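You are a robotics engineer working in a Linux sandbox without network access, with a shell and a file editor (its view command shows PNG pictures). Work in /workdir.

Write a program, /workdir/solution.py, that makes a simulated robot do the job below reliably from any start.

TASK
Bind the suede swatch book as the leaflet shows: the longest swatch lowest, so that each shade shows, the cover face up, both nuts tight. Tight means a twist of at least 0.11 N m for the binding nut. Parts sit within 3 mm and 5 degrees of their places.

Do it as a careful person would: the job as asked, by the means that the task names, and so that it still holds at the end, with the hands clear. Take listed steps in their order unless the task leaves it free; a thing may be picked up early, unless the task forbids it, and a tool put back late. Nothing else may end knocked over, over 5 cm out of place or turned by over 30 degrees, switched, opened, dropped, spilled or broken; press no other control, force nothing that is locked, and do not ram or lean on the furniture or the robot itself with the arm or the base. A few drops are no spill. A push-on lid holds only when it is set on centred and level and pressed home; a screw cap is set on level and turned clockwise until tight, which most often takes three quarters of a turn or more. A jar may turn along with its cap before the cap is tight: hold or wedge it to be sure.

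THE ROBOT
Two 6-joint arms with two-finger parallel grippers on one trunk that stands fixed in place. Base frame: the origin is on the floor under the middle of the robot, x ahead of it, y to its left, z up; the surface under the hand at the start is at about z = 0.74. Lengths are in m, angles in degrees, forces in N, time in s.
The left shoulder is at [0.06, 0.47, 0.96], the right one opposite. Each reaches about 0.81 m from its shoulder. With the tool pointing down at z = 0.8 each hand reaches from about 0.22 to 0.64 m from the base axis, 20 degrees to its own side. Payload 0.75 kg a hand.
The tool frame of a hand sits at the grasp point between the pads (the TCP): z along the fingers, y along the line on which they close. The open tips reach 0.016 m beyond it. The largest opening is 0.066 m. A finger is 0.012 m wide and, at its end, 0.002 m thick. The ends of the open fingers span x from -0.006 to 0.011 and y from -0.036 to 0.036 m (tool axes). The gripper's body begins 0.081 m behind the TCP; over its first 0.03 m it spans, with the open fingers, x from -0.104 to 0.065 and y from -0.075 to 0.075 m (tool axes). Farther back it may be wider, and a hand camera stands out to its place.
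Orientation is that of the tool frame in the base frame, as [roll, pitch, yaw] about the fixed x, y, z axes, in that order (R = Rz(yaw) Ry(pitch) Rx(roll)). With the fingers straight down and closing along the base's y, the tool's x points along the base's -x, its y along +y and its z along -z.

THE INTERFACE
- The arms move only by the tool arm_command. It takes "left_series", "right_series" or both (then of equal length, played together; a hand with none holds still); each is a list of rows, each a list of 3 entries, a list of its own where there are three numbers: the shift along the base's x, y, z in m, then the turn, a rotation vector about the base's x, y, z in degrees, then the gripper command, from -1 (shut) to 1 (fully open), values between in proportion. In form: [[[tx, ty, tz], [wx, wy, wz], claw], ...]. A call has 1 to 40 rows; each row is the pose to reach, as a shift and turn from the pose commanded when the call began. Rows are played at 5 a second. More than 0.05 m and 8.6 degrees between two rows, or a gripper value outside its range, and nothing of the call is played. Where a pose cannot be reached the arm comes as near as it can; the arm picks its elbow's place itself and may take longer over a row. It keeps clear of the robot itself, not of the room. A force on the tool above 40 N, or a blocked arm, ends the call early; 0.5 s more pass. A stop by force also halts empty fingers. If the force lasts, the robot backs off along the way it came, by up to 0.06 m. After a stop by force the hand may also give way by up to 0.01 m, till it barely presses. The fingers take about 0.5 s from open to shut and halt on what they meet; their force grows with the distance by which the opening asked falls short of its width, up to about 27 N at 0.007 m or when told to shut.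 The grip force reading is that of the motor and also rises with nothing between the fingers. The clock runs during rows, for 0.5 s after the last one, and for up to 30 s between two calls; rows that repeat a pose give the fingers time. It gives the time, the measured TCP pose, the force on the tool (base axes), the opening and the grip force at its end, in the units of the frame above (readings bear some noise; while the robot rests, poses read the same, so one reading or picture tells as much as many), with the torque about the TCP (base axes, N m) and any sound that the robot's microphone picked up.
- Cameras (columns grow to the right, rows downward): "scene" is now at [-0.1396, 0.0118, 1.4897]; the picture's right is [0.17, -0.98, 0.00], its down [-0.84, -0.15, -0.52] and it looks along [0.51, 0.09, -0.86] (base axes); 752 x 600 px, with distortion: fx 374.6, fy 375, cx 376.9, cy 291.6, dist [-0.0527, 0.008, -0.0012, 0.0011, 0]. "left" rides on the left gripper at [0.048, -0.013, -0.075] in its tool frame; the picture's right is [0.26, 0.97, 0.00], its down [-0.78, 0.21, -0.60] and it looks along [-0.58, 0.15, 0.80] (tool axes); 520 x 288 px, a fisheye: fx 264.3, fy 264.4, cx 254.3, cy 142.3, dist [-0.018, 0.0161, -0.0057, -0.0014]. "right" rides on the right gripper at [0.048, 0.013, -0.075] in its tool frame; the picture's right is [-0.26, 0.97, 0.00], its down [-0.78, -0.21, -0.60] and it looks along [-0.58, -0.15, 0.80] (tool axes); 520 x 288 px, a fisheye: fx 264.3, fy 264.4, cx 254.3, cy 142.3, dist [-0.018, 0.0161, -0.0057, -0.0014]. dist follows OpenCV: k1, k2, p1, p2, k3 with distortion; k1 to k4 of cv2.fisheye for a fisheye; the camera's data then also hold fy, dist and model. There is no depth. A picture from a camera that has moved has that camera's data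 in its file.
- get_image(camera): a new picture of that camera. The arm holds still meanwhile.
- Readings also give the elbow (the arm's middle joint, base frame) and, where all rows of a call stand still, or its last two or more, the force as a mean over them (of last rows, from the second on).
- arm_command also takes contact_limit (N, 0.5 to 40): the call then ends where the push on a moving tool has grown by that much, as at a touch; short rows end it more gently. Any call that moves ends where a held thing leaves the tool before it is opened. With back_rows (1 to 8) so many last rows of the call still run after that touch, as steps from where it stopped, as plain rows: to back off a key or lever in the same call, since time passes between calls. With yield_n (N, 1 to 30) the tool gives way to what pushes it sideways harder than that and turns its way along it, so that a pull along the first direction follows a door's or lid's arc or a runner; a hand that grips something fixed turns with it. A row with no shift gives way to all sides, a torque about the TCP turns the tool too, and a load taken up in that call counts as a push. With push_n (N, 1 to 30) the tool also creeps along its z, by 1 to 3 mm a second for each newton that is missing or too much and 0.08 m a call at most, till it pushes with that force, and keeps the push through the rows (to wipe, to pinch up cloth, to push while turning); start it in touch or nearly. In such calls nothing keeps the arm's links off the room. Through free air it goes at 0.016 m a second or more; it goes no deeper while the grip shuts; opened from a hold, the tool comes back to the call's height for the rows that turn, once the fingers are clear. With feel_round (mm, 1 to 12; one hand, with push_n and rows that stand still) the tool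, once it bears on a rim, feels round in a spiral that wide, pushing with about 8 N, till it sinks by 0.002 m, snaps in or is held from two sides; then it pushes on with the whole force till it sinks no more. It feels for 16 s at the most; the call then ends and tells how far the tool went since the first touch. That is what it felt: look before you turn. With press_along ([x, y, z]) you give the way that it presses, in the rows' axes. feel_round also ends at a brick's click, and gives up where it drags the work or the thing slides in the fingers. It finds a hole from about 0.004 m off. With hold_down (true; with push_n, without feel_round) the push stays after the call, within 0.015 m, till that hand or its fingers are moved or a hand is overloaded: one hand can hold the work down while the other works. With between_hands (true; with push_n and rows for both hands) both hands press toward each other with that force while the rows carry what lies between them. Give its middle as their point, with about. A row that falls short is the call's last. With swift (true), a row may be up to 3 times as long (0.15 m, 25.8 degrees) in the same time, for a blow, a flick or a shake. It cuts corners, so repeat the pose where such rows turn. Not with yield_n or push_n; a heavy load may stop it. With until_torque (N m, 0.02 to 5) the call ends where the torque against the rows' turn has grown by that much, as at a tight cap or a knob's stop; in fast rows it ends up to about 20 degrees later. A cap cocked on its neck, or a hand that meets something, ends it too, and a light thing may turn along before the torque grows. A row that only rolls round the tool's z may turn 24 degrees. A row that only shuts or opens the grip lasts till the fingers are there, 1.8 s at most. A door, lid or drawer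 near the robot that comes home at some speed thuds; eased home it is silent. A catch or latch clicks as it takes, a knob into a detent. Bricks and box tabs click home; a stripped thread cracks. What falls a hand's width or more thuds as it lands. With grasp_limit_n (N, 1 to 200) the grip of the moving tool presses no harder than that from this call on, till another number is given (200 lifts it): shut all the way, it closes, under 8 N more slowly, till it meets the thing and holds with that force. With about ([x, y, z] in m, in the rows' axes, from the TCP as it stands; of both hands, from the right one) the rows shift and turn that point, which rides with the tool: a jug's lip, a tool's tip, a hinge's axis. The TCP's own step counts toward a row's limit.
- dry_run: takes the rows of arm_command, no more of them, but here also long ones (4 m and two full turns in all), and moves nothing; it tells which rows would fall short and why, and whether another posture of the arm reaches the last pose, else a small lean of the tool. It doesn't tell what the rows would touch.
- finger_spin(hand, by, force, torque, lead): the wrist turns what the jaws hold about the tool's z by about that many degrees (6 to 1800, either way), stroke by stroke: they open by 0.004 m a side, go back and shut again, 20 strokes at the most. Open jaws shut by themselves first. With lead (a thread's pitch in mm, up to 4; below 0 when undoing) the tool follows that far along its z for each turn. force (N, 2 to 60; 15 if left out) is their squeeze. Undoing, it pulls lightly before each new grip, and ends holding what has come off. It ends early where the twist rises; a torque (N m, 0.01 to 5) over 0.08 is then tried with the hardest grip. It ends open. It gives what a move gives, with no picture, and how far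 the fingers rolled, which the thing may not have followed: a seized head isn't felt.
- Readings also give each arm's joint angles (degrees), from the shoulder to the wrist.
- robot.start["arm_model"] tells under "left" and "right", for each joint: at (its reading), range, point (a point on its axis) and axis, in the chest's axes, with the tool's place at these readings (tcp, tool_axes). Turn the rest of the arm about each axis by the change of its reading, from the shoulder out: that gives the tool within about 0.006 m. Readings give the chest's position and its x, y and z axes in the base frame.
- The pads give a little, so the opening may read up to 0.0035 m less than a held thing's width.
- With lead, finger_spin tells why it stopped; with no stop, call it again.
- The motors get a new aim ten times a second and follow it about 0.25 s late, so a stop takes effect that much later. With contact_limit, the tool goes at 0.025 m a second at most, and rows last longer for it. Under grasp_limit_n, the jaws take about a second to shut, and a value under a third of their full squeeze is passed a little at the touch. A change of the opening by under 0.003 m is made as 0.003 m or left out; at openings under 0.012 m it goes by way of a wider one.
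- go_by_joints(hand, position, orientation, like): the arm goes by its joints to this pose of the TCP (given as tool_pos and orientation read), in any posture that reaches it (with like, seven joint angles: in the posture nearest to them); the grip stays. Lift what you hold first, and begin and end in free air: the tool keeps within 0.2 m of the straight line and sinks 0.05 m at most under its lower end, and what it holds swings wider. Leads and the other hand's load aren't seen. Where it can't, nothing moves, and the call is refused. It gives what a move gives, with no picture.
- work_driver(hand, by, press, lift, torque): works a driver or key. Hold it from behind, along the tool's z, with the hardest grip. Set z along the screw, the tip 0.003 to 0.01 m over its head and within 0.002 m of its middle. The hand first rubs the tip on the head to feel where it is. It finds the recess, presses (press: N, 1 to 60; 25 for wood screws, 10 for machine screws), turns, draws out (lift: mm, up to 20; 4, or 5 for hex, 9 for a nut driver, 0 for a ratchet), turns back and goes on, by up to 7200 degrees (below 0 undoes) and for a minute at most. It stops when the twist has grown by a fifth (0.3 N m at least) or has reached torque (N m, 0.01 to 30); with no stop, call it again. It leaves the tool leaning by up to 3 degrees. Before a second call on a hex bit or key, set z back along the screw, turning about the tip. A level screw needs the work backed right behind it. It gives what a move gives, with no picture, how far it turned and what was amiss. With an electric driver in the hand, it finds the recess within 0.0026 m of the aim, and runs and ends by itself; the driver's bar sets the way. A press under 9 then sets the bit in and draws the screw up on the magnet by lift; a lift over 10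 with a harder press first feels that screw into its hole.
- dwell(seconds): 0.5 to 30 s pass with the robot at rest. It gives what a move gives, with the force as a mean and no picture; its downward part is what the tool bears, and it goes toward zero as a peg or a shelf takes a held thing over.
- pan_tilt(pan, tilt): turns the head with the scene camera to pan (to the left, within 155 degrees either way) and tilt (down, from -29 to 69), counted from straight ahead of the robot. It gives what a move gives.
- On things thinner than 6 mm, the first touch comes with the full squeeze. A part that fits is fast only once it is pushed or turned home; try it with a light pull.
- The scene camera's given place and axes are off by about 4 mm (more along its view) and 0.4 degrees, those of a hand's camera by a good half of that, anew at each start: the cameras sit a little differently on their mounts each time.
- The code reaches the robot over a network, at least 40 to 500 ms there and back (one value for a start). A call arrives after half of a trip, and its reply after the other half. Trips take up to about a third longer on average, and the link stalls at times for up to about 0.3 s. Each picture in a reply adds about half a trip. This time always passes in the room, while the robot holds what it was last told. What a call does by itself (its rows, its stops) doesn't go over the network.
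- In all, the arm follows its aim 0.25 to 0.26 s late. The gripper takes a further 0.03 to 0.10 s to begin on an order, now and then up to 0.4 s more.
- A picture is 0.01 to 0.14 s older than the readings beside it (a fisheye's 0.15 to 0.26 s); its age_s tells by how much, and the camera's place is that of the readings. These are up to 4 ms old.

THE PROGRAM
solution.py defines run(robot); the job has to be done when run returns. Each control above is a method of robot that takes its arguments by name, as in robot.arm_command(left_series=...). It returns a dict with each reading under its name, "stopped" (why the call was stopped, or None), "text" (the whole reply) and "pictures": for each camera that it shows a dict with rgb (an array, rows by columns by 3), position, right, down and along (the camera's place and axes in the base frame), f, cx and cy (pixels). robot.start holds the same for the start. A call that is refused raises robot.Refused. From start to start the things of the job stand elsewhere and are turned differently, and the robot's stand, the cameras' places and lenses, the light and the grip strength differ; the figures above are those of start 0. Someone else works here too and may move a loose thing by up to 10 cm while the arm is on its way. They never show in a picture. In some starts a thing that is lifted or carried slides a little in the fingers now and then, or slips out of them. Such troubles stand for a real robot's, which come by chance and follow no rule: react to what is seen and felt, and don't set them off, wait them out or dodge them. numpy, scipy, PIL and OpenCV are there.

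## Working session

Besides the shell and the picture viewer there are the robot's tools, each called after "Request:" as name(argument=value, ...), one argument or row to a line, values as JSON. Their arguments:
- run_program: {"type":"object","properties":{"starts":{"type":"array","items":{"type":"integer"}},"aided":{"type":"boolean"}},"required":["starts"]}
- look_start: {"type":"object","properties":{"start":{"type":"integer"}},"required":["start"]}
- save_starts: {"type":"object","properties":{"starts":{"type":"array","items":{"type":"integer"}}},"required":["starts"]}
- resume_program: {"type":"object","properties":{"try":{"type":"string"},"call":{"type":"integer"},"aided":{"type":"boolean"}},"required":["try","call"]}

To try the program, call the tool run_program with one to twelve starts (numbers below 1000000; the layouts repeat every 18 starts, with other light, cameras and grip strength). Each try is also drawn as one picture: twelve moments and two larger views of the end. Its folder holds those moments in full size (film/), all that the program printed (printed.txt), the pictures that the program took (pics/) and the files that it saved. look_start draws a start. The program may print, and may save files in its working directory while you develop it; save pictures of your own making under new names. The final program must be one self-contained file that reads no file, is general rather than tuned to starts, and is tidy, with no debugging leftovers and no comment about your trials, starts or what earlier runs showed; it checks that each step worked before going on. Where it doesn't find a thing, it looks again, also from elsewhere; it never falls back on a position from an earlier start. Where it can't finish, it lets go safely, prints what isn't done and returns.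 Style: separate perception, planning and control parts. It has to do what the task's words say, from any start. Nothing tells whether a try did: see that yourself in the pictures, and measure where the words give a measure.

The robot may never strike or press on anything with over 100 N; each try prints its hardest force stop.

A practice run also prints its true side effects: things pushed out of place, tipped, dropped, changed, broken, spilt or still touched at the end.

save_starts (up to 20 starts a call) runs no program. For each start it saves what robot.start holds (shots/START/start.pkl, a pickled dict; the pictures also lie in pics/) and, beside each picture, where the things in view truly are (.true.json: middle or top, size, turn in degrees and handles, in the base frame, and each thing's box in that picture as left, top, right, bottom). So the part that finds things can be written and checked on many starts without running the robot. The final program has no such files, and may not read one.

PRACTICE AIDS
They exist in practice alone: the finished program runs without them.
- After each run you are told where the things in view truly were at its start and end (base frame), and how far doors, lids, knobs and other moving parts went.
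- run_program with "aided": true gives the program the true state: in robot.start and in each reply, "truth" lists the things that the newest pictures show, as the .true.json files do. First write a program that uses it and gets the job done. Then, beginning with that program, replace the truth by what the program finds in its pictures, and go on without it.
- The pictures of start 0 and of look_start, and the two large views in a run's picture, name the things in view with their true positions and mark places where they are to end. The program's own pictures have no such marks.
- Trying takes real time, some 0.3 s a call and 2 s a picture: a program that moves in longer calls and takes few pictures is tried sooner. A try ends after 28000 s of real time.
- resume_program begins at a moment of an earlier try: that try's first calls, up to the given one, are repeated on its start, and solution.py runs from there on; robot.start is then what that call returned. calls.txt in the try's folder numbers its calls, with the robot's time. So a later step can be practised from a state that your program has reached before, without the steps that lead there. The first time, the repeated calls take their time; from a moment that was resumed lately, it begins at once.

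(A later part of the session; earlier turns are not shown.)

```bash
cd /workdir && cat src/k_arm.py src/p_job.py src/n_flats.py
```

```text
# ======================================================================================
# Control: one arm
# ======================================================================================

class Setback(Exception):
    """A step didn't work out, but the job may go on after a fresh look."""


class Arm:
    """Moves one arm in the world frame, allowing for the sag and the friction of its joints."""

    OPENING = 0.066
    FINE = [1, 3, 4, 5]      # shoulder and wrist: the joints that make short moves well
    STIFFNESS = np.array([43, 265, 227, 10, 37, 10.4])       # N m for each radian that a joint trails its aim

    def __init__(self, robot, side, lattice):
        self.robot, self.side, self.lattice = robot, side, lattice
        start = robot.start
        self.kin = Kinematics(start['arm_model'][side], np.array(start['chest position']))
        self.read(start)
        self.calibration = Calibration(self.kin, inverse(self.kin.forward(self.joints)) @ self._picture().pose)
        self.extra_sag, self.extra_play = np.zeros(6), np.zeros(6)
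        self.aim = self.joints + self._lag(self.joints, 0)
        self.aim_known = False
        self.claw = 1.0
        self.held = None         # or a thing and its frame in the tool's
        self.last_view = None
        self.shunned = []        # postures in which something went wrong
        self.partner = None      # the other arm

    # ---- state

    def read(self, reply):
        self.reply = reply
        joints = self.kin.from_readings(reply[self.side + '_joint angles'])
        read = pose(Rotation.from_euler('xyz', reply[self.side + '_orientation'], degrees=True).as_matrix(),
                    reply[self.side + '_tool_pos'])
        self.joints = self._refined(joints, read, np.eye(4))
        self.width = reply[self.side + '_grip_width']
        self.force = np.array(reply[self.side + '_wrist_force'])
        self.torque = np.array(reply[self.side + '_wrist_torque'])

    def _refined(self, joints, read, mount):
        model = self.kin.forward(joints) @ mount
        weighted = self.kin.jacobian(joints, model[:3, 3]).T * np.repeat([50.0, 1.0], 3)
        normal = weighted @ self.kin.jacobian(joints, model[:3, 3]) + 0.5 * np.eye(6)
        return joints + np.linalg.solve(normal, weighted @ gap(read, model))

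    @property
    def tool(self):
        return self.calibration.tool(self.joints)

    def grips(self, part):
        return self.claw == -1 and abs(self.width - part.width) < 0.005

    def _lag(self, joints, heading):
        """How far the aim has to lie beyond joints that move the given ways (-1, 0 or 1)."""
        tool, _, points = self.kin.chain(joints)
        lever = -self.kin.jacobian(joints, (tool[:3, 3] + points[3]) / 2)[2]
        sag = np.array([0.02, 0.31, -0.46, 0, -0.04, 0]) - np.array([0, 3.17, 0, 5.25, 3.46, 0]) * lever
        play = np.array([0.33, 0.11, 0.36, 0.11, 0.03, 0.26]) + np.array([0, 1.25, 0, 1.34, 1.28, 0]) * np.abs(lever)
        return np.radians(sag + play * heading) + self.extra_sag + self.extra_play * heading

    # ---- commands

    def _lose_aims(self):
        """A move that is cut short leaves both arms aiming at about where they are."""
        for arm in (self, self.partner):
            arm.read(self.reply)
            arm.aim, arm.aim_known = arm.joints + arm._lag(arm.joints, 0), False

    def _play(self, aims, **options):
        """Plays joint aims as rows of the tool."""
        for first in range(0, len(aims), 40):
            origin = self.kin.forward(self.aim)
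            steps = [gap(self.kin.forward(aim), origin) for aim in aims[first:first + 40]]
            rows = [[step[:3].tolist(), np.degrees(step[3:]).tolist(), self.claw] for step in steps]
            try:
                self.read(self.robot.arm_command(**{self.side + '_series': rows}, **options))
            except self.robot.Refused as refusal:
                raise Setback('a move of the %s arm was refused: %s' % (self.side, refusal))
            self.aim = aims[first:first + 40][-1]
            trouble = self.reply['stopped'] or next((key for key in self.reply if 'out of reach' in key), None)
            if trouble:
                self._lose_aims()
                raise Setback('the %s arm did not finish its move: %s' % (self.side, trouble))

    def jump(self, joints):
        """Goes through free air by an absolute command, after which the aim is known exactly; if the robot will."""
        aim = joints + self._lag(joints, 0)
        tool = self.kin.forward(aim)
        orientation = Rotation.from_matrix(tool[:3, :3]).as_euler('xyz', degrees=True)
        try:
            self.read(self.robot.go_by_joints(hand=self.side, position=tool[:3, 3].tolist(),
                                              orientation=orientation.tolist(), like=self.kin.to_readings(aim)))
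        except self.robot.Refused:
            return
        self.aim, self.aim_known = aim, True
        if self.reply['stopped']:
            self._lose_aims()

    def follow(self, path, learn=False, **options):
        """Takes the joints through the readings in path, one a row."""
        before, aims, last = self.joints, [], self.joints
        for joints in path:
            heading = np.clip((joints - last) / np.radians(0.03), -1, 1)
            aims.append(joints + self._lag(joints, heading))
            last = joints
        self._play(aims + aims[-1:], **options)
        if learn:
            slid = (np.abs(heading) == 1) & ((self.joints - before) * heading > np.radians(0.1))
            surprise = slid * np.clip(path[-1] - self.joints, -0.006, 0.006)
            self.extra_sag += 0.15 * surprise
            self.extra_play += 0.15 * surprise * heading

    def _spaced(self, at, step, angle):
        """Joints at(s) for s up to 1, close enough for rows of the given length and turn."""
        tools = [self.kin.forward(at(s)) for s in np.linspace(0, 1, 13)]
        moves = np.array([gap(b, a) for a, b in zip(tools, tools[1:])])
        count = 12 * max(np.linalg.norm(moves[:, :3], axis=1).max() / step,
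                         np.linalg.norm(moves[:, 3:], axis=1).max() / np.radians(angle))
        count = int(np.ceil(max(count, 2)))
        return [at((i + 1) / count) for i in range(count)]

    def line(self, target, step=0.012, **options):
        """Moves the tool along a straight line."""
        start = self.tool
        way = gap(target, start)
        path = self._spaced(lambda s: self.calibration.joints(nudged(start, way * s)), step, 3)
        if np.abs(np.diff([self.joints] + path, axis=0)).max() > 0.5 or self.kin.margin(path[-1]) < -0.1:
            raise Setback('the %s arm cannot go straight there' % self.side)
        self.follow(path, **options)

    def sweep(self, way, step=0.03):
        """Moves briskly along a way that is given by evenly spaced joints."""
        marks = np.linspace(0, 1, len(way))
        self.follow(self._spaced(lambda s: np.array([np.interp(s, marks, joint) for joint in way.T]), step, 6))

    def glide(self, target, point, step=0.0015, learn=True):
        """Brings point, a frame that rides on the tool, to the target's place and yaw; its tilt is left free."""
        joints, calibration = self.joints.copy(), self.calibration
        start = self.tool @ point
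        way = gap(target, start)
        count = max(3, int(np.ceil(np.linalg.norm(way[:3]) / step)))
        path = []
        for row in range(1, count + 1):
            goal = nudged(start, way * row / count)
            for _ in range(2):
                slopes = calibration.jacobian(joints, point)[np.ix_([0, 1, 2, 5], self.FINE)]
                joints[self.FINE] += np.linalg.solve(slopes, gap(goal, calibration.tool(joints) @ point)[[0, 1, 2, 5]])
            path.append(joints.copy())
        self.follow(path, learn)

    def jaws(self, width, force=None):
        self.claw = float(np.clip(2 * width / self.OPENING - 1, -1, 1))
        options = {} if force is None else {'grasp_limit_n': force}
        self._play([self.aim] * 2, **options)

    def relax(self):
        """Takes the load off the joints, so that the hand stays put when it lets go."""
        self._play([self.joints + self._lag(self.joints, 0)] * 2)

    def bear_down(self, force):
        """Presses the fingertips straight down on what they touch."""
        lever = -self.kin.jacobian(self.joints, apply(self.kin.forward(self.joints), TIP))[2]
        rest = self.joints + self._lag(self.joints, 0)
        self._play([rest + share * force * lever / self.STIFFNESS for share in (0.3, 0.6, 1, 1)])

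    def roll(self, angle, point=None):
        """Turns the last joint; below zero, that is clockwise for a hand that points down.

        If point, a frame that rides on the tool, is given, the shoulder and the wrist keep it in its place.
        """
        count = int(np.ceil(abs(angle) / np.radians(18 if point is None else 6)))
        aims, steadying = [self.aim], self.FINE[:3]
        for _ in range(count):
            aim = aims[-1] + [0, 0, 0, 0, 0, angle / count]
            if point is not None:
                before, after = ((self.kin.forward(joints) @ point)[:3, 3] for joints in (aims[-1], aim))
                aim[steadying] += np.linalg.solve(self.kin.jacobian(aim, after)[:3, steadying], before - after)
            aims.append(aim)
        self._play(aims[1:] + aims[-1:])

    def wiggle(self, angle):
        """Rolls the hand to and fro."""
        self._play([self.aim + [0, 0, 0, 0, 0, way * angle] for way in (1, 1, -1, -1, 1, 1, -1, -1, 0, 0)])

    @property
    def twist(self):
        """The clockwise torque of the last joint, with its own friction."""
        return self.torque[2]

    # ---- sight

    def _picture(self):
        return View(self.robot.get_image(camera=self.side)['pictures'][self.side])

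    def look(self):
        """A picture from the hand, placed in the world frame; a fix on the grid improves the calibration."""
        view = self._picture()
        self.joints = self._refined(self.joints, view.pose, self.calibration.read_mount)
        view.pose = self.calibration.camera(self.joints)
        hide_fingers(view, self.tool, self.width)
        if self.held:
            hide_load(view, self.held[0], self.tool @ self.held[1])
        found = grid_fix(view, loose=len(self.calibration.fixes) < 3)
        camera = found and self.lattice.place(*found, view.pose, self.calibration)
        if camera is not None:
            self.calibration.add(self.joints, camera, found[1])
            view.pose = self.calibration.camera(self.joints)
        self.last_view = view
        return view

    def measure_mount(self, views):
        """Finds where the camera sits on the hand from the outline of the open fingers."""
        calibration, outline = self.calibration, fingers_outline(self.width)
        views = [copy.copy(view) for view in views]
        for view in views:
            view.pose, view.hidden = calibration.read_mount, 0 * view.hidden
        steps = steps_within(0.009, 0.006, 0.0105, pitch=0.0015)
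        guess = likeliest(views[-1:], lambda eye: outline, np.eye(4), steps, 3)
        fit = Fit(views, lambda eye: outline, guess, [0.005] * 3 + [0.002] * 3)
        if min(fit.support(0), fit.support(2)) < 0.5:
            return False
        calibration.mean[6:9] = gap(inverse(fit.frame) @ calibration.read_mount, calibration.read_mount)[:3]
        calibration.spread[6:9] = 0.0004
        return True


# ======================================================================================
# The job
# ======================================================================================

ROUGHLY = 0.016              # how far off a wide picture may place a thing


class Job:
    SETBACKS_A_STEP = 8

    def __init__(self, robot):
        self.hands = Hands(robot)
        self.bench, self.arms = self.hands.bench, self.hands.arms
        self.flats, self.nuts = FlatWork(self.hands), NutWork(self.hands)
        self.ready = False
        self.tight = set()

    # ---- knowing where things are

    def _find_flat(self, survey, part):
        """A loose part in a wide picture. One that has left its place lies on the mat, unless it's over a stand."""
        known = self.bench.loose.get(part)
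        frame, merit = survey.flat(part, part.rest + part.thick if known is None else known[2, 3])
        if frame is None or part not in self.bench.stands:
            return frame, merit
        if known is not None and part.apart(frame, known) < ROUGHLY:
            return known, merit
        return survey.flat(part, self.bench.floor_under(part, frame) + part.thick)

    def _take_stock(self, thorough=False):
        """Finds everything that is still to go into the book; gives the book's frame too, if it's seen.

        The hands join in the search if the head finds nothing plausible or, in a thorough one, nothing sure.
        """
        bench = self.bench
        book, nuts, loose = Sighting(), Sighting(), {part: Sighting() for part in bench.unbound}
        for count, survey in enumerate(self.hands.surveys(), 1):
            bench.leaflet = survey.leaflet
            book.improve(survey.book, bench.top)
            nuts.improve(survey.nuts, len(bench.bare_posts), bench.book if book.place is None else book.place)
            for part, sighting in loose.items():
                sighting.improve(self._find_flat, survey, part)
            least = min(sighting.merit for sighting in (book, nuts, *loose.values()))
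            if least > (SURE if thorough or count < len(HEAD_VIEWS) else PLAUSIBLE):
                break
        bench.nuts = nuts.best or []
        for part, sighting in loose.items():
            if sighting.place is not None:
                bench.loose[part] = sighting.place
                bench.stands.setdefault(part, stand_under(part, sighting.place))
        return book.place

    def _examine(self, part):
        """Takes a close look at a loose part, which may lie aslant, or be in the book after all."""
        bench = self.bench
        views = self.hands.close_views(apply(bench.loose[part], [part.middle, 0, 0]))
        frame = find_astray([Survey(view, bench.leaflet) for view in views], part, bench.loose[part])
        if frame is not None:
            bench.loose[part] = frame
            near = part.apart(frame, bench.book @ shift(z=top_of(part))) < ROUGHLY
            book = find_book(views, part, bench.book, 0.012) if near else None
            if book is not None and part.apart(frame, book @ shift(z=top_of(part))) < 0.003:
                bench.add_to_book(part, book)

    def _look_at_book(self, guess):
        """Sees just where the book is, and which of its posts have nuts on; says whether it was found."""
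        bench, closed = self.bench, self.bench.top is PLATE
        views = self.hands.close_views(apply(guess, [0.02, 0, 0]))
        book = find_book(views, bench.top, guess, 0.03, () if closed else (0, 1))
        if book is not None:
            bench.book = book
        if book is not None and closed:
            nuts = {post: find_nut_on_post(views, bench.post_tip(post)) for post in (0, 1) if post not in self.tight}
            bench.capped = {post: NUT_SEAT for post in self.tight}
            bench.capped.update({post: nut[2, 3] - MAT_Z for post, nut in nuts.items() if nut is not None})
        return book is not None

    def _get_ready(self):
        """Finds everything, and learns the errors of the arms and of the head."""
        bench, hands = self.bench, self.hands
        bench.book = from_head = needed(self._take_stock(), 'the back board is not to be seen')
        for arm in self.arms[::-1]:
            hands.calibrate(arm)
        if not self._look_at_book(from_head):
            raise Setback('the back board is not where it seemed to be')
        error = (bench.book - from_head) @ [BOARD.middle, 0, 0, 1]
        hands.head_error = shift(*error[:2])
        bench.shift_all_but_book(hands.head_error)
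        self.ready = True

    def _start_afresh(self, thorough):
        """After a setback: frees the hands and finds out how things stand now."""
        bench = self.bench
        self._empty_hands()
        seen = self._take_stock(thorough)
        if bench.unbound and bench.unbound[0] in bench.loose:
            self._examine(bench.unbound[0])
        if seen is None or BOARD.apart(seen, bench.book) < ROUGHLY or not self._look_at_book(seen):
            self._look_at_book(bench.book)
        if not bench.unbound:
            del bench.nuts[len(bench.bare_posts):]
            for nut in list(bench.nuts):
                self.nuts.stand_up(nut)

    def _empty_hands(self):
        self.hands.loosen()
        for arm in self.arms:
            if arm.held:
                self.hands.lay_down(arm, needed(best_set_down(self.bench, self.arms, arm), 'there is no free place'))

    # ---- the steps

    def _place_board(self):
        move = better_place_for_board(self.bench, self.arms)
        if move:
            arm, grasp, goal = move
            self.flats.take(arm, BOARD, self.bench.book @ shift(z=BOARD.thick), grasp)
            self.hands.lay_down(arm, goal)

    def _bind(self, part):
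        bench = self.bench
        if bench.top is part:
            return
        if bench.top is BOARD:
            self._place_board()
        frame = needed(bench.loose.get(part), 'the %s is not to be seen' % part.name)
        cost, arm, grasp, frame = best_binding(bench, self.arms, part, frame)
        move = best_staging(bench, self.arms, part, frame) if cost > 15 else None
        if move:
            self.flats.take(move[0], part, frame, move[1])
            self.hands.lay_down(move[0], move[2])
            cost, arm, grasp, frame = best_binding(bench, self.arms, part, move[2])
        if cost > HOPELESS:
            raise Setback('the %s is out of reach' % part.name)
        self.flats.take(arm, part, frame, grasp)
        self.flats.put_on_posts(arm)

    def _nut_for(self, hold):
        """A nut that the turning arm can take while the book is held; one that is out of its reach is fetched."""
        bench = self.bench
        if not bench.nuts:
            raise Setback('there is no nut to be seen')
        costs = [best_nut_grasp(bench.with_holder(hold.blocks), hold.turner, nut)[0] for nut in bench.nuts]
        if min(costs) > 6:
            moves = [(*best_nut_staging(bench, self.arms, hold, nut), nut) for nut in bench.nuts]
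            cost, arm, grasp, goal, nut = min(moves, key=lambda move: move[0])
            if cost < min(min(costs), HOPELESS):
                self.nuts.take(arm, nut, grasp)
                self.hands.lay_down(arm, goal)
                return bench.nuts[-1]
        if min(costs) > HOPELESS:
            raise Setback('the nuts are out of reach')
        return bench.nuts[np.argmin(costs)]

    def _fasten(self, post):
        bench = self.bench
        if post in self.tight:
            return
        hold = best_hold(bench, self.arms, post)
        if hold.cost == np.inf:
            raise Setback('the book is out of reach')
        if post in bench.capped:
            self.nuts.hold_book(hold)
            self.nuts.return_to_post(hold, post)
        else:
            nut = self._nut_for(hold)
            self.nuts.hold_book(hold)
            self.nuts.take(hold.turner, nut, best_nut_grasp(bench, hold.turner, nut)[1])
            self.nuts.start_on_post(hold, post)
        self.nuts.tighten(hold, post)
        self.tight.add(post)
        self.hands.park()

    # ---- seeing it through

    def _persist(self, step, *arguments):
        """Tries a step until it works, shunning the postures in which it went wrong; says whether it did."""
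        for arm in self.arms:
            arm.shunned = []
        for attempt in range(self.SETBACKS_A_STEP):
            try:
                if attempt and self.ready:
                    self._start_afresh(thorough=attempt > 2)
                step(*arguments)
                return True
            except (Setback, ValueError) as setback:         # the latter from a search or a fit with nothing to go on
                print('Setback: %s.' % setback)
                if self.hands.working:
                    self.hands.working.shunned.append(self.hands.working.joints)
        return False

    def _stand_down(self):
        self._empty_hands()
        self.hands.park()

    def left_undone(self):
        return (['the %s is not in the book' % part.name for part in self.bench.unbound]
                + ['the nut on post %d is not tight' % (post + 1) for post in (0, 1) if post not in self.tight])

    def do(self):
        steps = [(self._get_ready,), *((self._bind, part) for part in PILE[1:]), (self._fasten, 0), (self._fasten, 1)]
        for step in steps:
            if not self._persist(*step):
                break
        self.ready = False
        self._persist(self._stand_down)


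def run(robot):
    job = Job(robot)
    job.do()
    undone = job.left_undone()
    print('Not done: %s.' % '; '.join(undone) if undone else 'The book is bound and both nuts are tight.')


# ======================================================================================
# Control: flat parts
# ======================================================================================

THREADS_END = 0.008          # so far below the posts' tips, a part may catch where their threads end
PAST_THREADS = 0.0125


class FlatWork:
    def __init__(self, hands):
        self.hands, self.bench = hands, hands.bench

    def take(self, arm, part, frame, grasp):
        tip = shift(*apply(grasp, TIP))
        arm.jaws(part.width + SPARE)
        self.hands.travel(arm, frame @ grasp)
        frame = needed(find_flat(arm.look(), part, frame, 0.018), 'the %s is not where it was' % part.name)
        for _ in range(3):
            arm.line(shift(z=0.018) @ frame @ grasp, 0.006)
            frame = needed(find_flat(arm.look(), part, frame, 0), 'the %s has moved' % part.name)
            miss = self.hands.lower(arm, frame @ tip, inverse(grasp) @ tip, (0.009, 0.004, 0))
            if np.linalg.norm(miss[:2]) < 0.003 and -0.0015 < miss[2] < 0.002:
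                break
        else:
            raise Setback('the fingers do not get down beside the %s' % part.name)
        self.hands.grasp(arm, part, frame, EDGE_GRIP)
        self.bench.loose.pop(part, None)

    def _off_tips(self, arm):
        """Where the lower rims of the held part's holes are, as seen from the posts' tips."""
        part, frame = arm.held
        holes = apply(inverse(self.bench.book) @ arm.tool @ frame, lattice_of(HOLE_X, [0], [-part.thick]))
        return holes - lattice_of(HOLE_X, [0], [POST_HEIGHT])

    def _on_posts(self, arm, least=0.001):
        """Whether the posts stand at least so far in both holes of the held part."""
        holes = self._off_tips(arm)
        return holes[:, 2].max() < -least and np.linalg.norm(holes[:, :2], axis=1).max() < 0.012

    def _work_down(self, arm, depth, least, along=0.0):
        """Takes the held part so far down the posts, wiggling it where it catches; says whether it got there."""
        def lacking():
            return self._off_tips(arm)[:, 2].mean() + depth
        part, frame = arm.held
        arm.glide(self.bench.book @ shift(along, 0, POST_HEIGHT + part.thick - depth), frame, 0.002, learn=False)
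        for angle in (2, 3):
            if lacking() > 0.002 or not self._on_posts(arm, least):
                arm.wiggle(np.radians(angle))
        self.hands.check_held(arm)
        return lacking() < 0.0033 and self._on_posts(arm, least)

    def _enter_posts(self, arm):
        """Lowers the part in the hand onto the posts; says whether they have gone into its holes."""
        part, frame = arm.held
        over_posts = self.bench.book @ shift(z=POST_HEIGHT + part.thick) @ inverse(frame)
        self.hands.travel(arm, side_viewpoint(self.bench, arm, over_posts))
        self.hands.sight_book([arm.look()], 0.012)
        tips = self.bench.book @ shift(z=POST_HEIGHT + part.thick)
        arm.line(shift(z=0.02) @ tips @ inverse(frame), 0.008)
        frame = self.hands.check_held(arm)
        for attempt in range(5):
            if attempt or tilt_of(arm.tool @ frame) > np.radians(2):
                arm.line(shift(z=0.02) @ tips @ inverse(frame), 0.005)
            self.hands.lower(arm, tips, frame, (0.011, 0.006, 0.003))
            if np.linalg.norm(self._off_tips(arm)[:, :2], axis=1).max() < 0.001 + 0.0001 * attempt:
                break
        return self._work_down(arm, 0.0055, 0.001)

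    def _slide_down(self, arm):
        """Takes a part that is on the posts as far down as the fingers can follow; says whether it got there."""
        part, frame = arm.held
        overhang = -min(0.0, apply(inverse(frame), finger_points(arm.width))[:, 2].min() + part.thick)
        depth = POST_HEIGHT - top_of(part) + part.thick - overhang - 0.0005
        if part is not PLATE:        # the fingers can pass beside the pile
            depth = max(depth, PAST_THREADS)
        stages = (PAST_THREADS, depth) if depth > PAST_THREADS + 0.004 else (depth,)
        return all(any(self._work_down(arm, stage, min(THREADS_END, stage - 0.002), along)
                       for along in (0, -0.0015, 0.0015)) for stage in stages)

    def put_on_posts(self, arm):
        """Puts the part in the hand into the book. One that was taken where it hung on the posts stays on them."""
        bench, (part, _) = self.bench, arm.held
        for attempt in range(4):
            if ((attempt == 0 and self._on_posts(arm)) or self._enter_posts(arm)) and self._slide_down(arm):
                break
        else:
            raise Setback('the %s does not go onto the posts' % part.name)
        self.hands.let_go(arm, part)
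        bench.loose[part] = bench.book @ shift(z=top_of(part))
        self.hands.rise(arm)
        view = arm.look()
        book = find_book([view], part, bench.book, 0.008)
        if book is None or not lies_in_book(view, part, book):
            raise Setback('the %s is not seen in the book' % part.name)
        bench.add_to_book(part, book)
```

```bash
cd /workdir && cat src/h_plan.py src/f_locate.py
```

```text
# ======================================================================================
# Planning: what stands on the bench, and the room that a hand takes
# ======================================================================================

TIP = np.array([0.0047, 0, 0.0165])      # midway between the fingertips, in the tool's frame
CARRY_Z = MAT_Z + POST_HEIGHT + 0.03     # fingertips and loads travel at least this high
HOPELESS = 60.0                          # a plan that costs more isn't tried
STROKE = np.radians(310)                 # how far the wrist rolls at one go
SPARE = 0.016                            # the jaws open this much wider than what they take


class Block:
    """A box between two corners in a frame; lean shears it along x as it rises."""

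    def __init__(self, frame, low, high, lean=0.0):
        self.frame, self.low, self.high, self.lean = frame, np.array(low), np.array(high), lean

    def clearance(self, points):
        local = apply(inverse(self.frame), points)
        local[..., 0] -= self.lean * local[..., 2]
        return np.maximum(self.low - local, local - self.high).max(-1)

    def footprint(self):
        return apply(self.frame, lattice_of(*zip(self.low, self.high)))[:, :2]


ROBOT = Block(np.eye(4), (-1, -1, 0), (0.21, 1, 0.84))       # the arms keep their hands out of this


def flat_block(part, frame):
    return Block(frame, (part.head, -part.width / 2, -part.thick), (part.tail, part.width / 2, 0))


def flat_points(part):
    return lattice_of(np.linspace(part.head, part.tail, 13), np.linspace(-0.5, 0.5, 3) * part.width, [-part.thick])


def stand_under(part, frame):
    """The base and the two rails on which a part is laid out."""
    middle = levelled(frame @ shift(part.middle), MAT_Z)
    length, width, rail, gauge = (0.17, 0.04, 0.0055, 0.0135) if part is PLATE else (0.09, 0.075, 0.01, 0.028)
    rails = [Block(middle, (x - rail / 2, -width / 2, 0), (x + rail / 2, width / 2, part.rest - MAT_Z))
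             for x in (-gauge, gauge)]
    return [Block(middle, (-length / 2, -width / 2, 0), (length / 2, width / 2, 0.006))] + rails


def finger_points(opening):
    rows = []
    for side in (-1, 1):
        near, far, outer, back = finger_corners(opening, side)
        edges = np.vstack([np.linspace(near, far, 3), np.linspace(near, outer, 6), np.linspace(far, back, 6)])
        rows += [edges, edges + [0, side * 0.002, 0]]
    return np.vstack(rows)


BODY = np.vstack([lattice_of(np.linspace(-0.035, 0.035, 4), np.linspace(-0.075, 0.075, 8), [-0.075]),
                  lattice_of([-0.035, 0.035], [-0.075, 0.075], [-0.13]),
                  lattice_of(np.linspace(-0.11, -0.05, 4), [-0.025, 0, 0.025], [-0.081]),
                  lattice_of([-0.11, 0.065], [-0.025, 0.025], [-0.135, -0.072]),
                  lattice_of([-0.04, 0.04], [-0.04, 0.04], [-0.2])])
EXTREMES = np.array([[0, -0.035, 0.016], [0, 0.035, 0.016], [-0.11, 0, -0.072], [0.065, 0, -0.072],
                     [0, -0.08, -0.075], [0, 0.08, -0.075]])


def hand_points(arm):
    """Points all over the hand and the flat part that it may hold, in the tool's frame."""
    load = [apply(arm.held[1], flat_points(arm.held[0]))] if arm.held and arm.held[0] in PILE else []
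    return np.vstack([BODY, finger_points(arm.width)] + load)


def forearm_frame(arm, tool):
    """A frame at the elbow, with z toward the wrist."""
    _, axes, points = arm.kin.chain(arm.calibration.joints(tool) + arm.calibration.values[:6])
    along = (points[3] - points[2]) / arm.kin.fore
    return arm.calibration.stand @ pose(np.stack([np.cross(axes[2], along), axes[2], along], 1), points[2])


def arm_blocks(arm, tool):
    """Boxes round an arm from the elbow on, with its fingers shut."""
    return [Block(tool, (-0.02, -0.025, -0.08), (0.02, 0.025, 0.0)),
            Block(tool, (-0.11, -0.025, -0.135), (0.065, 0.025, -0.072)),
            Block(tool, (-0.035, -0.075, -0.135), (0.035, 0.075, -0.075)),
            Block(tool, (-0.04, -0.04, -arm.kin.hand - 0.03), (0.04, 0.04, -0.135)),
            Block(forearm_frame(arm, tool), (-0.035, -0.035, 0), (0.035, 0.035, arm.kin.fore))]


class Bench:
    """Where things are believed to be, in the world frame."""

    def __init__(self):
        self.leaflet = self.book = None
        self.top = BOARD
        self.loose = {}          # the frames of the flat parts that aren't in the book or in a hand
        self.nuts = []           # those of the nuts on the mat
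        self.capped = {}         # for each post with a nut on, the height of that nut's underside in the book
        self.stands = {}         # the blocks on which each flat part was laid out
        self.holder = []         # the blocks of an arm that holds the book down

    @property
    def unbound(self):
        """The flat parts that are still to go into the book, in their order."""
        return PILE[PILE.index(self.top) + 1:]

    @property
    def bare_posts(self):
        return [post for post in (0, 1) if post not in self.capped]

    def post_tip(self, post):
        return self.book @ shift(HOLE_X[post], 0, POST_HEIGHT)

    def note(self, part, frame):
        """Takes note of a thing that has been set down."""
        if part is BOARD:
            self.book = levelled(frame, MAT_Z)
        elif part is NUT:
            self.nuts.append(shift(*frame[:2, 3], MAT_Z))
        else:
            self.loose[part] = frame

    def forget(self, nut):
        self.nuts = [other for other in self.nuts if other is not nut]

    def add_to_book(self, part, book):
        self.top, self.book = part, book
        self.loose.pop(part, None)

    def with_holder(self, blocks):
        bench = copy.copy(self)
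        bench.holder = blocks
        return bench

    def shift_all_but_book(self, offset):
        self.leaflet = offset @ self.leaflet
        self.loose = {part: offset @ frame for part, frame in self.loose.items()}
        self.nuts = [offset @ nut for nut in self.nuts]
        for blocks in self.stands.values():
            for block in blocks:
                block.frame = offset @ block.frame

    def tall_blocks(self):
        wide, high = LEAFLET_SIZE
        return [Block(self.leaflet, (-0.005, -wide / 2, 0), (0.14, wide / 2, high), LEAFLET_LEAN),
                Block(self.leaflet, (0.135, -1, 0), (1, 1, 1))] + self.holder

    def book_blocks(self):
        """The posts first, then the pile."""
        if self.book is None:
            return []
        pile = PILE[:PILE.index(self.top) + 1]
        posts = Block(self.book, (HOLE_X[0] - 0.009, -0.009, 0), (HOLE_X[1] + 0.009, 0.009, POST_HEIGHT + 0.005))
        return [posts] + [flat_block(part, self.book @ shift(z=top_of(part))) for part in pile]

    def blocks(self, without=None, book=True):
        """Everything that a hand must keep clear of, but for one flat part or nut."""
        blocks = self.tall_blocks() + [block for stand in self.stands.values() for block in stand]
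        blocks += [flat_block(part, frame) for part, frame in self.loose.items() if part is not without]
        blocks += [Block(nut, (-0.01, -0.01, 0), (0.01, 0.01, NUT_HEIGHT)) for nut in self.nuts if nut is not without]
        return blocks + (self.book_blocks() if book else [])

    def bears(self, stand):
        """Whether a flat part lies over a stand."""
        return any(stand[0].clearance(levelled(frame @ shift(part.middle), MAT_Z)[:3, 3][None])[0] < 0.02
                   for part, frame in self.loose.items())

    def floor_under(self, part, frame):
        """The height of what a flat part would rest on, were it set down where frame is."""
        middle = apply(frame, [[part.middle, 0, 0]])
        blocks = [block for stand in self.stands.values() for block in stand[:1]]
        over_stand = any(block.clearance(middle * [1, 1, 0] + [0, 0, MAT_Z + 0.003])[0] < 0 for block in blocks)
        return part.rest if over_stand else MAT_Z

    def on_table(self, points):
        """Which points lie among the things that are known to stand on the table."""
        known = [block for stand in self.stands.values() for block in stand] + self.book_blocks()
        hull = cv2.convexHull(np.vstack([block.footprint() for block in known]).astype(np.float32))[:, 0]
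        edges, spokes = np.roll(hull, -1, 0) - hull, points[..., None, :2] - hull
        inside = (edges[:, 0] * spokes[..., 1] - edges[:, 1] * spokes[..., 0]) / np.linalg.norm(edges, axis=1)
        return inside.min(-1) > -0.015


def clearance(blocks, points):
    """The least room between some blocks and each set of points."""
    low, high = points.reshape(-1, 3).min(0), points.reshape(-1, 3).max(0)
    room = np.full(points.shape[:-2], 0.05)
    for block in blocks:
        corners = block.footprint()
        if (corners.min(0) < high[:2] + 0.05).all() and (corners.max(0) > low[:2] - 0.05).all():
            room = np.minimum(room, block.clearance(points).min(-1))
    return room


# ======================================================================================
# Planning: grasps, places and ways
# ======================================================================================

def over(value, easy, scale):
    return (np.maximum(value - easy, 0) / scale) ** 2


def hand_pose(x, y, z, yaw, lean=0.0, cant=0.0):
    """The tool's pose for fingertips at x, y, z, with the camera toward yaw and the hand leaning away from it."""
    x, y, z, yaw, lean, cant = np.broadcast_arrays(x, y, z, yaw, lean, cant)
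    rotation = about(2, yaw) @ about(0, cant) @ about(1, -lean) @ np.diag([1.0, -1, -1])
    return pose(rotation, np.stack([x, y, z], -1)) @ shift(*-TIP)


def posture_cost(arm, tools):
    """What a stretched arm, a straight wrist, a joint near its limit and a hand near the robot cost."""
    joints = arm.calibration.joints(tools)
    stretch, margin = arm.kin.stretch(joints + arm.calibration.values[:6]), arm.kin.margin(joints)
    cost = over(stretch, 0.5, 0.045) + over(-joints[..., 4], -0.8, 0.25) + over(-margin, -0.25, 0.1)
    room = ROBOT.clearance(apply(tools, EXTREMES)).min(-1)
    cost += over(-room, -0.02, 0.01)
    cost += sum(8 * np.exp(-((joints - bad) ** 2).sum(-1) / 0.3 ** 2) for bad in arm.shunned)
    return np.where((stretch < 0.594) & (margin > 0.1) & (joints[..., 4] > 0.33) & (room > 0), cost, np.inf)


def crowding_cost(blocks, tools, opening):
    body, fingers = apply(tools, BODY), apply(tools, finger_points(opening))
    room = np.minimum(clearance(blocks, body), body[..., 2].min(-1) - MAT_Z)
    return (over(-room, -0.015, 0.006) + over(-clearance(blocks, fingers), -0.004, 0.0018)
            + over(-fingers[..., 2].min(-1), -MAT_Z, 0.0004))


def flat_grasps(part, places=None, shallow=(0, 1), cants=(0,)):
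    """Grasps across a flat part by its edges, in the part's frame, and how little each is liked.

    The fingertips of a shallow grasp stay clear of what the part lies on. Those that hold the plate
    may reach only a little below it, for they come down on the cover.
    """
    if part is PLATE:
        places, cants = [0], (0, -6, 6, -12, 12)
    elif places is None:
        places = np.arange(-0.024, min(part.tail - 0.015, 0.065), 0.004)
    leans = np.radians([-10, 0, 10, 20, 25, 30, 35])
    x, yaw, lean, cant, shallow = lattice_of(places, [0, np.pi], leans, np.radians(cants), shallow).T
    skew, corner = np.abs(np.sin(cant)) * part.width / 2, 0.005 * np.abs(np.sin(lean))
    depth = np.where(shallow, -0.0004 - corner, 0.0016 - corner if part is PLATE else 0.0012 + 0.4 * skew)
    cost = (((lean - 0.38) / 0.4) ** 2 + over(lean, 0.53, 0.05) + (cant / 0.15) ** 2 + over(skew, 0, 0.001)
            + (x / 0.05) ** 2 + ((x - part.middle) / 0.09) ** 2 + over(-x * np.cos(yaw), 0.015, 0.02) + 3 * shallow)
    able = (shallow == 0) | (cant == 0)
    return hand_pose(x, 0, -part.thick - depth, yaw, lean, cant)[able], cost[able]


def best_transfer(bench, arms, part, frame, goal, book=True, cants=(0,)):
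    """The cheapest (cost, arm, grasp) that takes a flat part from frame to goal, where the book may be in the way."""
    grasps, liking = flat_grasps(part, cants=cants)
    opening, best = part.width + SPARE, (np.inf, None, None)
    here, there = bench.blocks(part, book=part is not BOARD), bench.blocks(part, book=book)
    for arm in arms:
        cost = liking + 0.5 * posture_cost(arm, frame @ grasps) + posture_cost(arm, goal @ grasps)
        able = np.isfinite(cost)
        if able.any():
            cost[able] += (crowding_cost(here, frame @ grasps[able], opening)
                           + crowding_cost(there, goal @ grasps[able], opening))
            best = min(best, (cost.min(), arm, grasps[np.argmin(cost)]), key=lambda option: option[0])
    return best


def seat_of(book, part):
    """Where a part is let go on the posts: a little above its place, for the fingertips reach below it."""
    return book @ shift(z=top_of(part) + 0.005)


def best_binding(bench, arms, part, frame):
    """The cheapest (cost, arm, grasp, frame) that takes a flat part to the posts; the plate fits either way round."""
    ends = [frame, part.reversed(frame)] if part is PLATE else [frame]
    options = [(*best_transfer(bench, arms, part, end, seat_of(bench.book, part), book=False), end) for end in ends]
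    return options[0] if options[0][0] < 10 else min(options, key=lambda option: option[0])


def free_frames(bench, part, book=True):
    """Frames in which a flat part could lie on the mat with room to spare, and how much room."""
    x, y, yaw = lattice_of(np.arange(0.27, 0.56, 0.012), np.arange(-0.2, 0.4, 0.012), np.arange(24) * np.pi / 12).T
    frames = flat_pose(x, y, MAT_Z + part.thick, yaw)
    frames = frames[bench.on_table(apply(frames, part.corners())).all(1)]
    points = apply(frames, flat_points(part) + [0, 0, 0.002])
    room = clearance([Block(block.frame, block.low - [0, 0, 0.03], block.high + [0, 0, 0.03], block.lean)
                      for block in bench.blocks(part, book)], points)
    return frames[room > 0.012], room[room > 0.012]


def free_stands(bench, part):
    """Frames in which a flat part could lie on an empty stand of its kind."""
    empty = [stand[0].frame for owner, stand in bench.stands.items()
             if (owner is PLATE) == (part is PLATE) and not bench.bears(stand)]
    return [spot @ flat_pose(0, 0, part.rest - MAT_Z + part.thick, yaw) @ shift(-part.middle)
            for spot in empty for yaw in (0, np.pi)]


def best_staging(bench, arms, part, frame):
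    """(arm, grasp, goal) that sets a flat part down where it can be taken to the posts from, or None."""
    on_mat, _ = free_frames(bench, part)
    grasps, liking = flat_grasps(part, [0.0], [1])
    reach = sum(np.minimum((liking + posture_cost(arm, on_mat[:, None] @ grasps)).min(1), 50) for arm in arms)
    best, least = None, HOPELESS
    for goal in free_stands(bench, part) + list(on_mat[np.argsort(reach)[:60:4]]):
        cost, arm, grasp = best_transfer(bench, arms, part, frame, goal, cants=(0, -6, 6))
        if cost < least:
            cost += best_binding(bench, arms, part, goal)[0]
            if cost < least:
                best, least = (arm, grasp, goal), cost
    return best


def best_viewpoints(bench, arms, place):
    """An arm, and two poses of it for looks down at a place from unlike sides; or None."""
    yaw, lean = lattice_of(np.arange(12) * np.pi / 6, [0.35, 0.0, -0.3]).T
    off = 0.067 - 0.09 * lean
    tools = hand_pose(place[0] + off * np.cos(yaw), place[1] + off * np.sin(yaw), CARRY_Z + 0.02, yaw, lean)
    eyes = (tools @ arms[0].calibration.mount)[:, :3, 3]
    alike = over(-np.linalg.norm(eyes - eyes[:, None], axis=2), -0.07, 0.015)
    single = crowding_cost(bench.blocks(), tools, Arm.OPENING) + over(-lean, -0.35, 0.3)
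    costs = np.array([posture_cost(arm, tools) + single for arm in arms])
    pairs = 1.01 * costs[:, :, None] + costs[:, None, :] + alike
    arm, first, second = np.unravel_index(np.argmin(pairs), pairs.shape)
    return (arms[arm], tools[[first, second]]) if np.isfinite(pairs.min()) else None


def side_viewpoint(bench, arm, over_posts):
    """A tool pose near the one given, from which the camera sees both posts past the fingers and their load."""
    x, y, z, yaw = lattice_of(np.arange(-0.075, 0.076, 0.015), np.arange(-0.105, 0.106, 0.015), [0.03, 0.05, 0.07],
                              np.radians([0, -30, 30, -60, 60])).T
    tools = bench.book @ flat_pose(x, y, z, yaw) @ inverse(bench.book) @ over_posts
    into_camera = inverse(tools @ arm.calibration.mount) @ bench.book
    low = top_of(bench.top)

    def hidden(points):
        return 1 - arm.last_view.shows(arm.last_view.image_of(apply(into_camera, points)), 5).mean(1)
    around_posts = lattice_of([-0.031, -0.015, 0.015, 0.031], [-0.008, 0.008], [(low + POST_HEIGHT) / 2, POST_HEIGHT])
    edges = lattice_of(np.linspace(-0.04, 0.05, 7), [-0.026, 0.026], [low])
    swing = np.abs(arm.calibration.joints(tools) - arm.calibration.joints(over_posts)).max(1)
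    cost = (30 * hidden(around_posts) + 6 * hidden(edges) + (x ** 2 + y ** 2 + z ** 2) / 0.1 ** 2 + yaw ** 2
            + 0.3 * posture_cost(arm, tools) + over(swing, 1.4, 0.05) + 3 * ~bench.on_table(tools[:, :3, 3]))
    best = np.argsort(cost)[:200]
    halfway = bench.book @ flat_pose(x / 2, y / 2, z / 2, yaw / 2)[best] @ inverse(bench.book) @ over_posts
    room = np.minimum(*(clearance(bench.tall_blocks(), apply(way, hand_points(arm))) for way in (tools[best], halfway)))
    return tools[best[np.argmin(cost[best] + over(-room, -0.025, 0.005))]]


def way_between(arm, start, end, winding, pull_in, rise, count=41):
    """Tool poses along which the wrist swings round the shoulder while the hand keeps its lean."""
    s = np.linspace(0, 1, count)
    bulge = np.sin(np.pi * s)
    headings = [np.arctan2(tool[1, 1], tool[0, 1]) for tool in (start, end)]
    leans = [about(2, -heading) @ tool[:3, :3] for heading, tool in zip(headings, (start, end))]
    sweep = wrap(headings[1] - headings[0]) + 2 * np.pi * winding
    easing = Rotation.from_rotvec(s[:, None] * turn_of(leans[1] @ leans[0].T)).as_matrix()
    rotations = about(2, headings[0] + s * sweep) @ easing @ leans[0]
    first, last = (complex(*(tool[:3, 3] - arm.kin.hand * tool[:3, 2] - arm.kin.shoulder)[:2]) for tool in (start, end))
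    wrist = ((abs(first) + s * (abs(last) - abs(first)) - pull_in * bulge)
             * np.exp(1j * (np.angle(first) + s * np.angle(last / first))))
    places = np.stack([wrist.real, wrist.imag, 0 * s], 1) + arm.kin.shoulder + arm.kin.hand * rotations[:, :, 2]
    places[:, 2] = start[2, 3] + s * (end[2, 3] - start[2, 3]) + rise * bulge
    return pose(rotations, places)


def best_way(bench, arm, end):
    """Joints along a way through free air to the given tool pose, or None."""
    points, best, least = hand_points(arm), None, np.inf
    for winding, pull_in, rise in lattice_of([0, -1, 1], [0, 0.06, 0.13, -0.06], [0.01, 0.06, 0.14]):
        tools = way_between(arm, arm.tool, end, winding, pull_in, rise)
        joints = arm.calibration.joints(tools)
        if np.abs(np.diff(joints, axis=0)).max() > 0.6 or arm.kin.margin(joints[3:]).min() < 0.02:
            continue
        room = np.minimum(clearance(bench.tall_blocks() + bench.book_blocks()[:1], apply(tools, points)),
                          ROBOT.clearance(apply(tools, EXTREMES)).min(-1))
        wanted = np.minimum(0.025, min(room[0], room[-1]) + 0.04 * np.sin(np.linspace(0, np.pi, len(room))))
        cost = over(wanted - room, 0, 0.004).max() + 8 * abs(pull_in) + 8 * rise + over(-joints[:, 4].min(), -0.5, 0.2)
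        if arm.held:
            cost += 3 * np.mean(~bench.on_table(tools[:, :3, 3]))
        if cost < least:
            best, least = joints, cost
    return best


# ======================================================================================
# Perception: exact poses from a hand's camera
# ======================================================================================

LYING = (0.01, 0.01, 0.0005, 0.004, 0.004, 0.1)      # how far a fit may move a thing that lies level
ANY_WAY = (0.004, 0.003, 0.004, 0.06, 0.12, 0.06)    # one that may be tilted
ASLANT = (0.004, 0.004, 0.004, 0.15, 0.1, 0.06)      # and one that has fallen


def supported(fit, *demands):
    """Whether each demand, a least support and then its groups, is met."""
    return all(fit.support(*groups) >= least for least, *groups in demands)


def shows_flat(fit):
    """Both long edges have to show, and the holes or an end; where the edges are faint, the holes and an end."""
    holes, ends = supported(fit, (0.25, FIRST, SECOND)), supported(fit, (0.45, HEAD_EDGE, TAIL_EDGE))
    enough = (holes or ends) if supported(fit, (0.45, LEFT_EDGE, RIGHT_EDGE)) else (holes and ends)
    return enough and supported(fit, (0.3, LEFT_EDGE), (0.3, RIGHT_EDGE))


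def find_flat(view, part, guess, reach):
    """A loose flat part within reach of guess, or None."""
    if reach:
        middle = shift(part.middle)
        steps = steps_within(reach, reach, yaw=0.1, pitch=max(0.0015, reach / 12))
        guess = likeliest([view], part.outline, guess, middle @ steps @ inverse(middle))
    for spread in (LYING, ANY_WAY):
        fit = Fit([view], part.outline, guess, spread, (7, 5, 4, 3, 2, 2))
        if shows_flat(fit) and (not reach or supported(fit, (0.12, FIRST, SECOND))):
            return fit.frame
    return None


def find_astray(surveys, part, guess):
    """A flat part near guess that may lie at any height and aslant, from surveys of unlike sides; or None."""
    random, middle = np.random.default_rng(0), shift(part.middle)
    frames = levelled(guess @ middle, MAT_Z + 0.022)[None]
    for scale, off in zip(0.7 ** np.arange(9), np.repeat([0.006, 0.004, 0.002], 3)):
        steps = random.normal(size=(4000, 6)) * [0.015, 0.015, 0.014, 0.2, 0.2, 0.15] * scale
        steps = pose(Rotation.from_rotvec(steps[:, 3:]).as_matrix(), steps[:, :3])
        frames = frames[random.integers(len(frames), size=4000)] @ steps
        merits = np.mean([survey.merit(part, end, off=off) for survey in surveys
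                          for end in (frames @ inverse(middle), part.reversed(frames @ inverse(middle)))], 0)
        frames = frames[np.argsort(-merits)[:40]]
    views = [survey.view for survey in surveys]
    frame = Fit(views, part.sides, frames[0] @ inverse(middle), ASLANT).frame
    frame = max(frame, part.reversed(frame), key=lambda end: sum(survey.marks(part, end) for survey in surveys))
    fit = Fit(views, part.outline, frame, ASLANT, (4, 3, 2, 2))
    return fit.frame if merits.max() > 0.25 and shows_flat(fit) else None


def with_load(view):
    """The view with what the fingers hold no longer counted as being in the way."""
    view = copy.copy(view)
    view.hidden = view.fingers
    return view


def find_held(view, part, guess):
    """The flat part between the fingers, which may have slid or nodded there; or None."""
    view = with_load(view)
    fit = Fit([view], part.outline, guess, ANY_WAY)
    if not (shows_flat(fit) and fit.support(FIRST, SECOND) > 0.45):
        guess = likeliest([view], part.outline, guess, steps_within(0.015, 0, 0.003, nod=0.35), 2)
        fit = max(fit, Fit([view], part.outline, guess, ANY_WAY), key=lambda one: np.nan_to_num(one.support()))
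    return fit.frame if shows_flat(fit) else None


def shows_book(fit, posts):
    """Both posts have to show, or the long edges with a post or an end; no bare post in sight may be missing."""
    if any(fit.support(FIRST + post) < 0.12 for post in posts):
        return False
    return supported(fit, (0.5, FIRST), (0.5, SECOND)) or (
        supported(fit, (0.35, LEFT_EDGE, RIGHT_EDGE))
        and (supported(fit, (0.27, FIRST, SECOND)) or supported(fit, (0.4, HEAD_EDGE, TAIL_EDGE))))


def find_book(views, top, guess, reach, posts=(0, 1)):
    """The book's frame when the given part lies uppermost and the given posts are bare, or None."""
    outline, guess = book_outline(top, posts), guess @ shift(z=top_of(top))
    steps = steps_within(reach, reach, yaw=min(0.12, 12 * reach), pitch=max(0.001, reach / 12))
    fit = Fit(views, outline, likeliest(views, outline, guess, steps), LYING, (5, 4, 3, 2, 2))
    midway_up = fit.frame @ shift(z=(POST_HEIGHT - top_of(top)) / 2)
    return levelled(midway_up, MAT_Z) if shows_book(fit, posts) else None


def lies_in_book(view, part, book):
    """Whether a part that has been let go on the posts lies level and right down."""
    seat = book @ shift(z=top_of(part))
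    fit = Fit([view], part.sides, seat, (0.001, 0.001, 0.003, 0.01, 0.05, 0.02))
    heights = apply(inverse(seat) @ fit.frame, lattice_of(HOLE_X, [0], [0]))[:, 2]
    return supported(fit, (0.3, LEFT_EDGE, RIGHT_EDGE)) and heights.max() < 0.004


def find_nut(view, guess, reach):
    """A nut that stands at the height of guess, or None."""
    view = with_load(view)
    if reach:
        guess = likeliest([view], nut_outline, guess, steps_within(reach, reach, pitch=max(0.001, reach / 20)))
    fit = Fit([view], nut_outline, guess, (0.004, 0.004, 0.0002, 0.003, 0.003, 1e-4))
    return fit.frame if supported(fit, (0.3, 0), (0.42, 0, 1), (0.2, 1)) else None


def fit_resting(views, attitude, guess, reach):
    """The fit of a nut that rests on the mat in the given attitude, within reach of guess."""
    outline = resting_outline(attitude)
    guess = likeliest(views, outline, guess, steps_within(reach, reach, pitch=0.0015))
    return Fit(views, outline, guess, (0.004, 0.004, 0.0002, 0.003, 0.003, 0.15 if attitude is ON_ITS_SIDE else 1e-4))


def find_resting(view, guess, reach, attitude):
    """The level frame of a nut that rests in the given attitude, or None."""
    fit = fit_resting([view], attitude, guess, max(reach, 0.003))
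    return fit.frame if fit.support() > 0.3 else None


def shows_bore(view, nut):
    """Whether the dark bore is seen in the underside of a nut with the given frame."""
    def levels(*radii):
        rings = np.vstack([arc((0, 0, 0), radius, np.arange(16) * np.pi / 8, 0)[:, :3] for radius in radii])
        return view.sample(view.pixels(apply(nut, rings)))[:, 0]
    return levels(0.0008, 0.0016, 0.0024).min() < 0.63 * np.percentile(levels(0.0055), 20)


def find_any_nut(views, guess):
    """The attitude and the level frame of a nut near guess, or None. Which end of a lying one is which is left open."""
    starts = [(STANDING, 0), (ON_ITS_HEAD, 0)] + [(ON_ITS_SIDE, yaw) for yaw in np.arange(12) * np.pi / 12]
    fits = [(attitude, fit_resting(views, attitude, guess @ flat_pose(0, 0, 0, yaw), 0.02)) for attitude, yaw in starts]
    attitude, fit = max(fits, key=lambda option: np.nan_to_num(option[1].support()))
    if attitude is not ON_ITS_SIDE:
        attitude = ON_ITS_HEAD if any(shows_bore(view, fit.frame @ ON_ITS_HEAD) for view in views) else STANDING
    return (attitude, levelled(fit.frame, MAT_Z)) if fit.support() > 0.45 else None


def right_way_round(view, nut):
    """The frame of a nut on its side, with x toward its dome, from a view of either end."""
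    nut = levelled(fit_resting([view], ON_ITS_SIDE, nut, 0.003).frame, MAT_Z)
    away, toward = sorted((nut, nut @ HALF_TURN), key=lambda end: apply(inverse(end), view.pose[:3, 3])[0])
    return away if shows_bore(view, away @ ON_ITS_SIDE) else toward


def find_nut_on_post(views, tip):
    """The nut on the post whose tip is given, from views of unlike sides; or None."""
    guess = likeliest(views, nut_outline, tip @ shift(z=-0.005), steps_within(0.001, 0.001, 0.004, pitch=0.0005), 1.5)
    fit = Fit(views, nut_outline, guess, (0.0005, 0.0005, 0.001, 0.003, 0.003, 1e-4), (3, 2, 2))
    return shift(*fit.frame[:3, 3]) if supported(fit, (0.4, 0), (0.4, 0, 1)) else None
```

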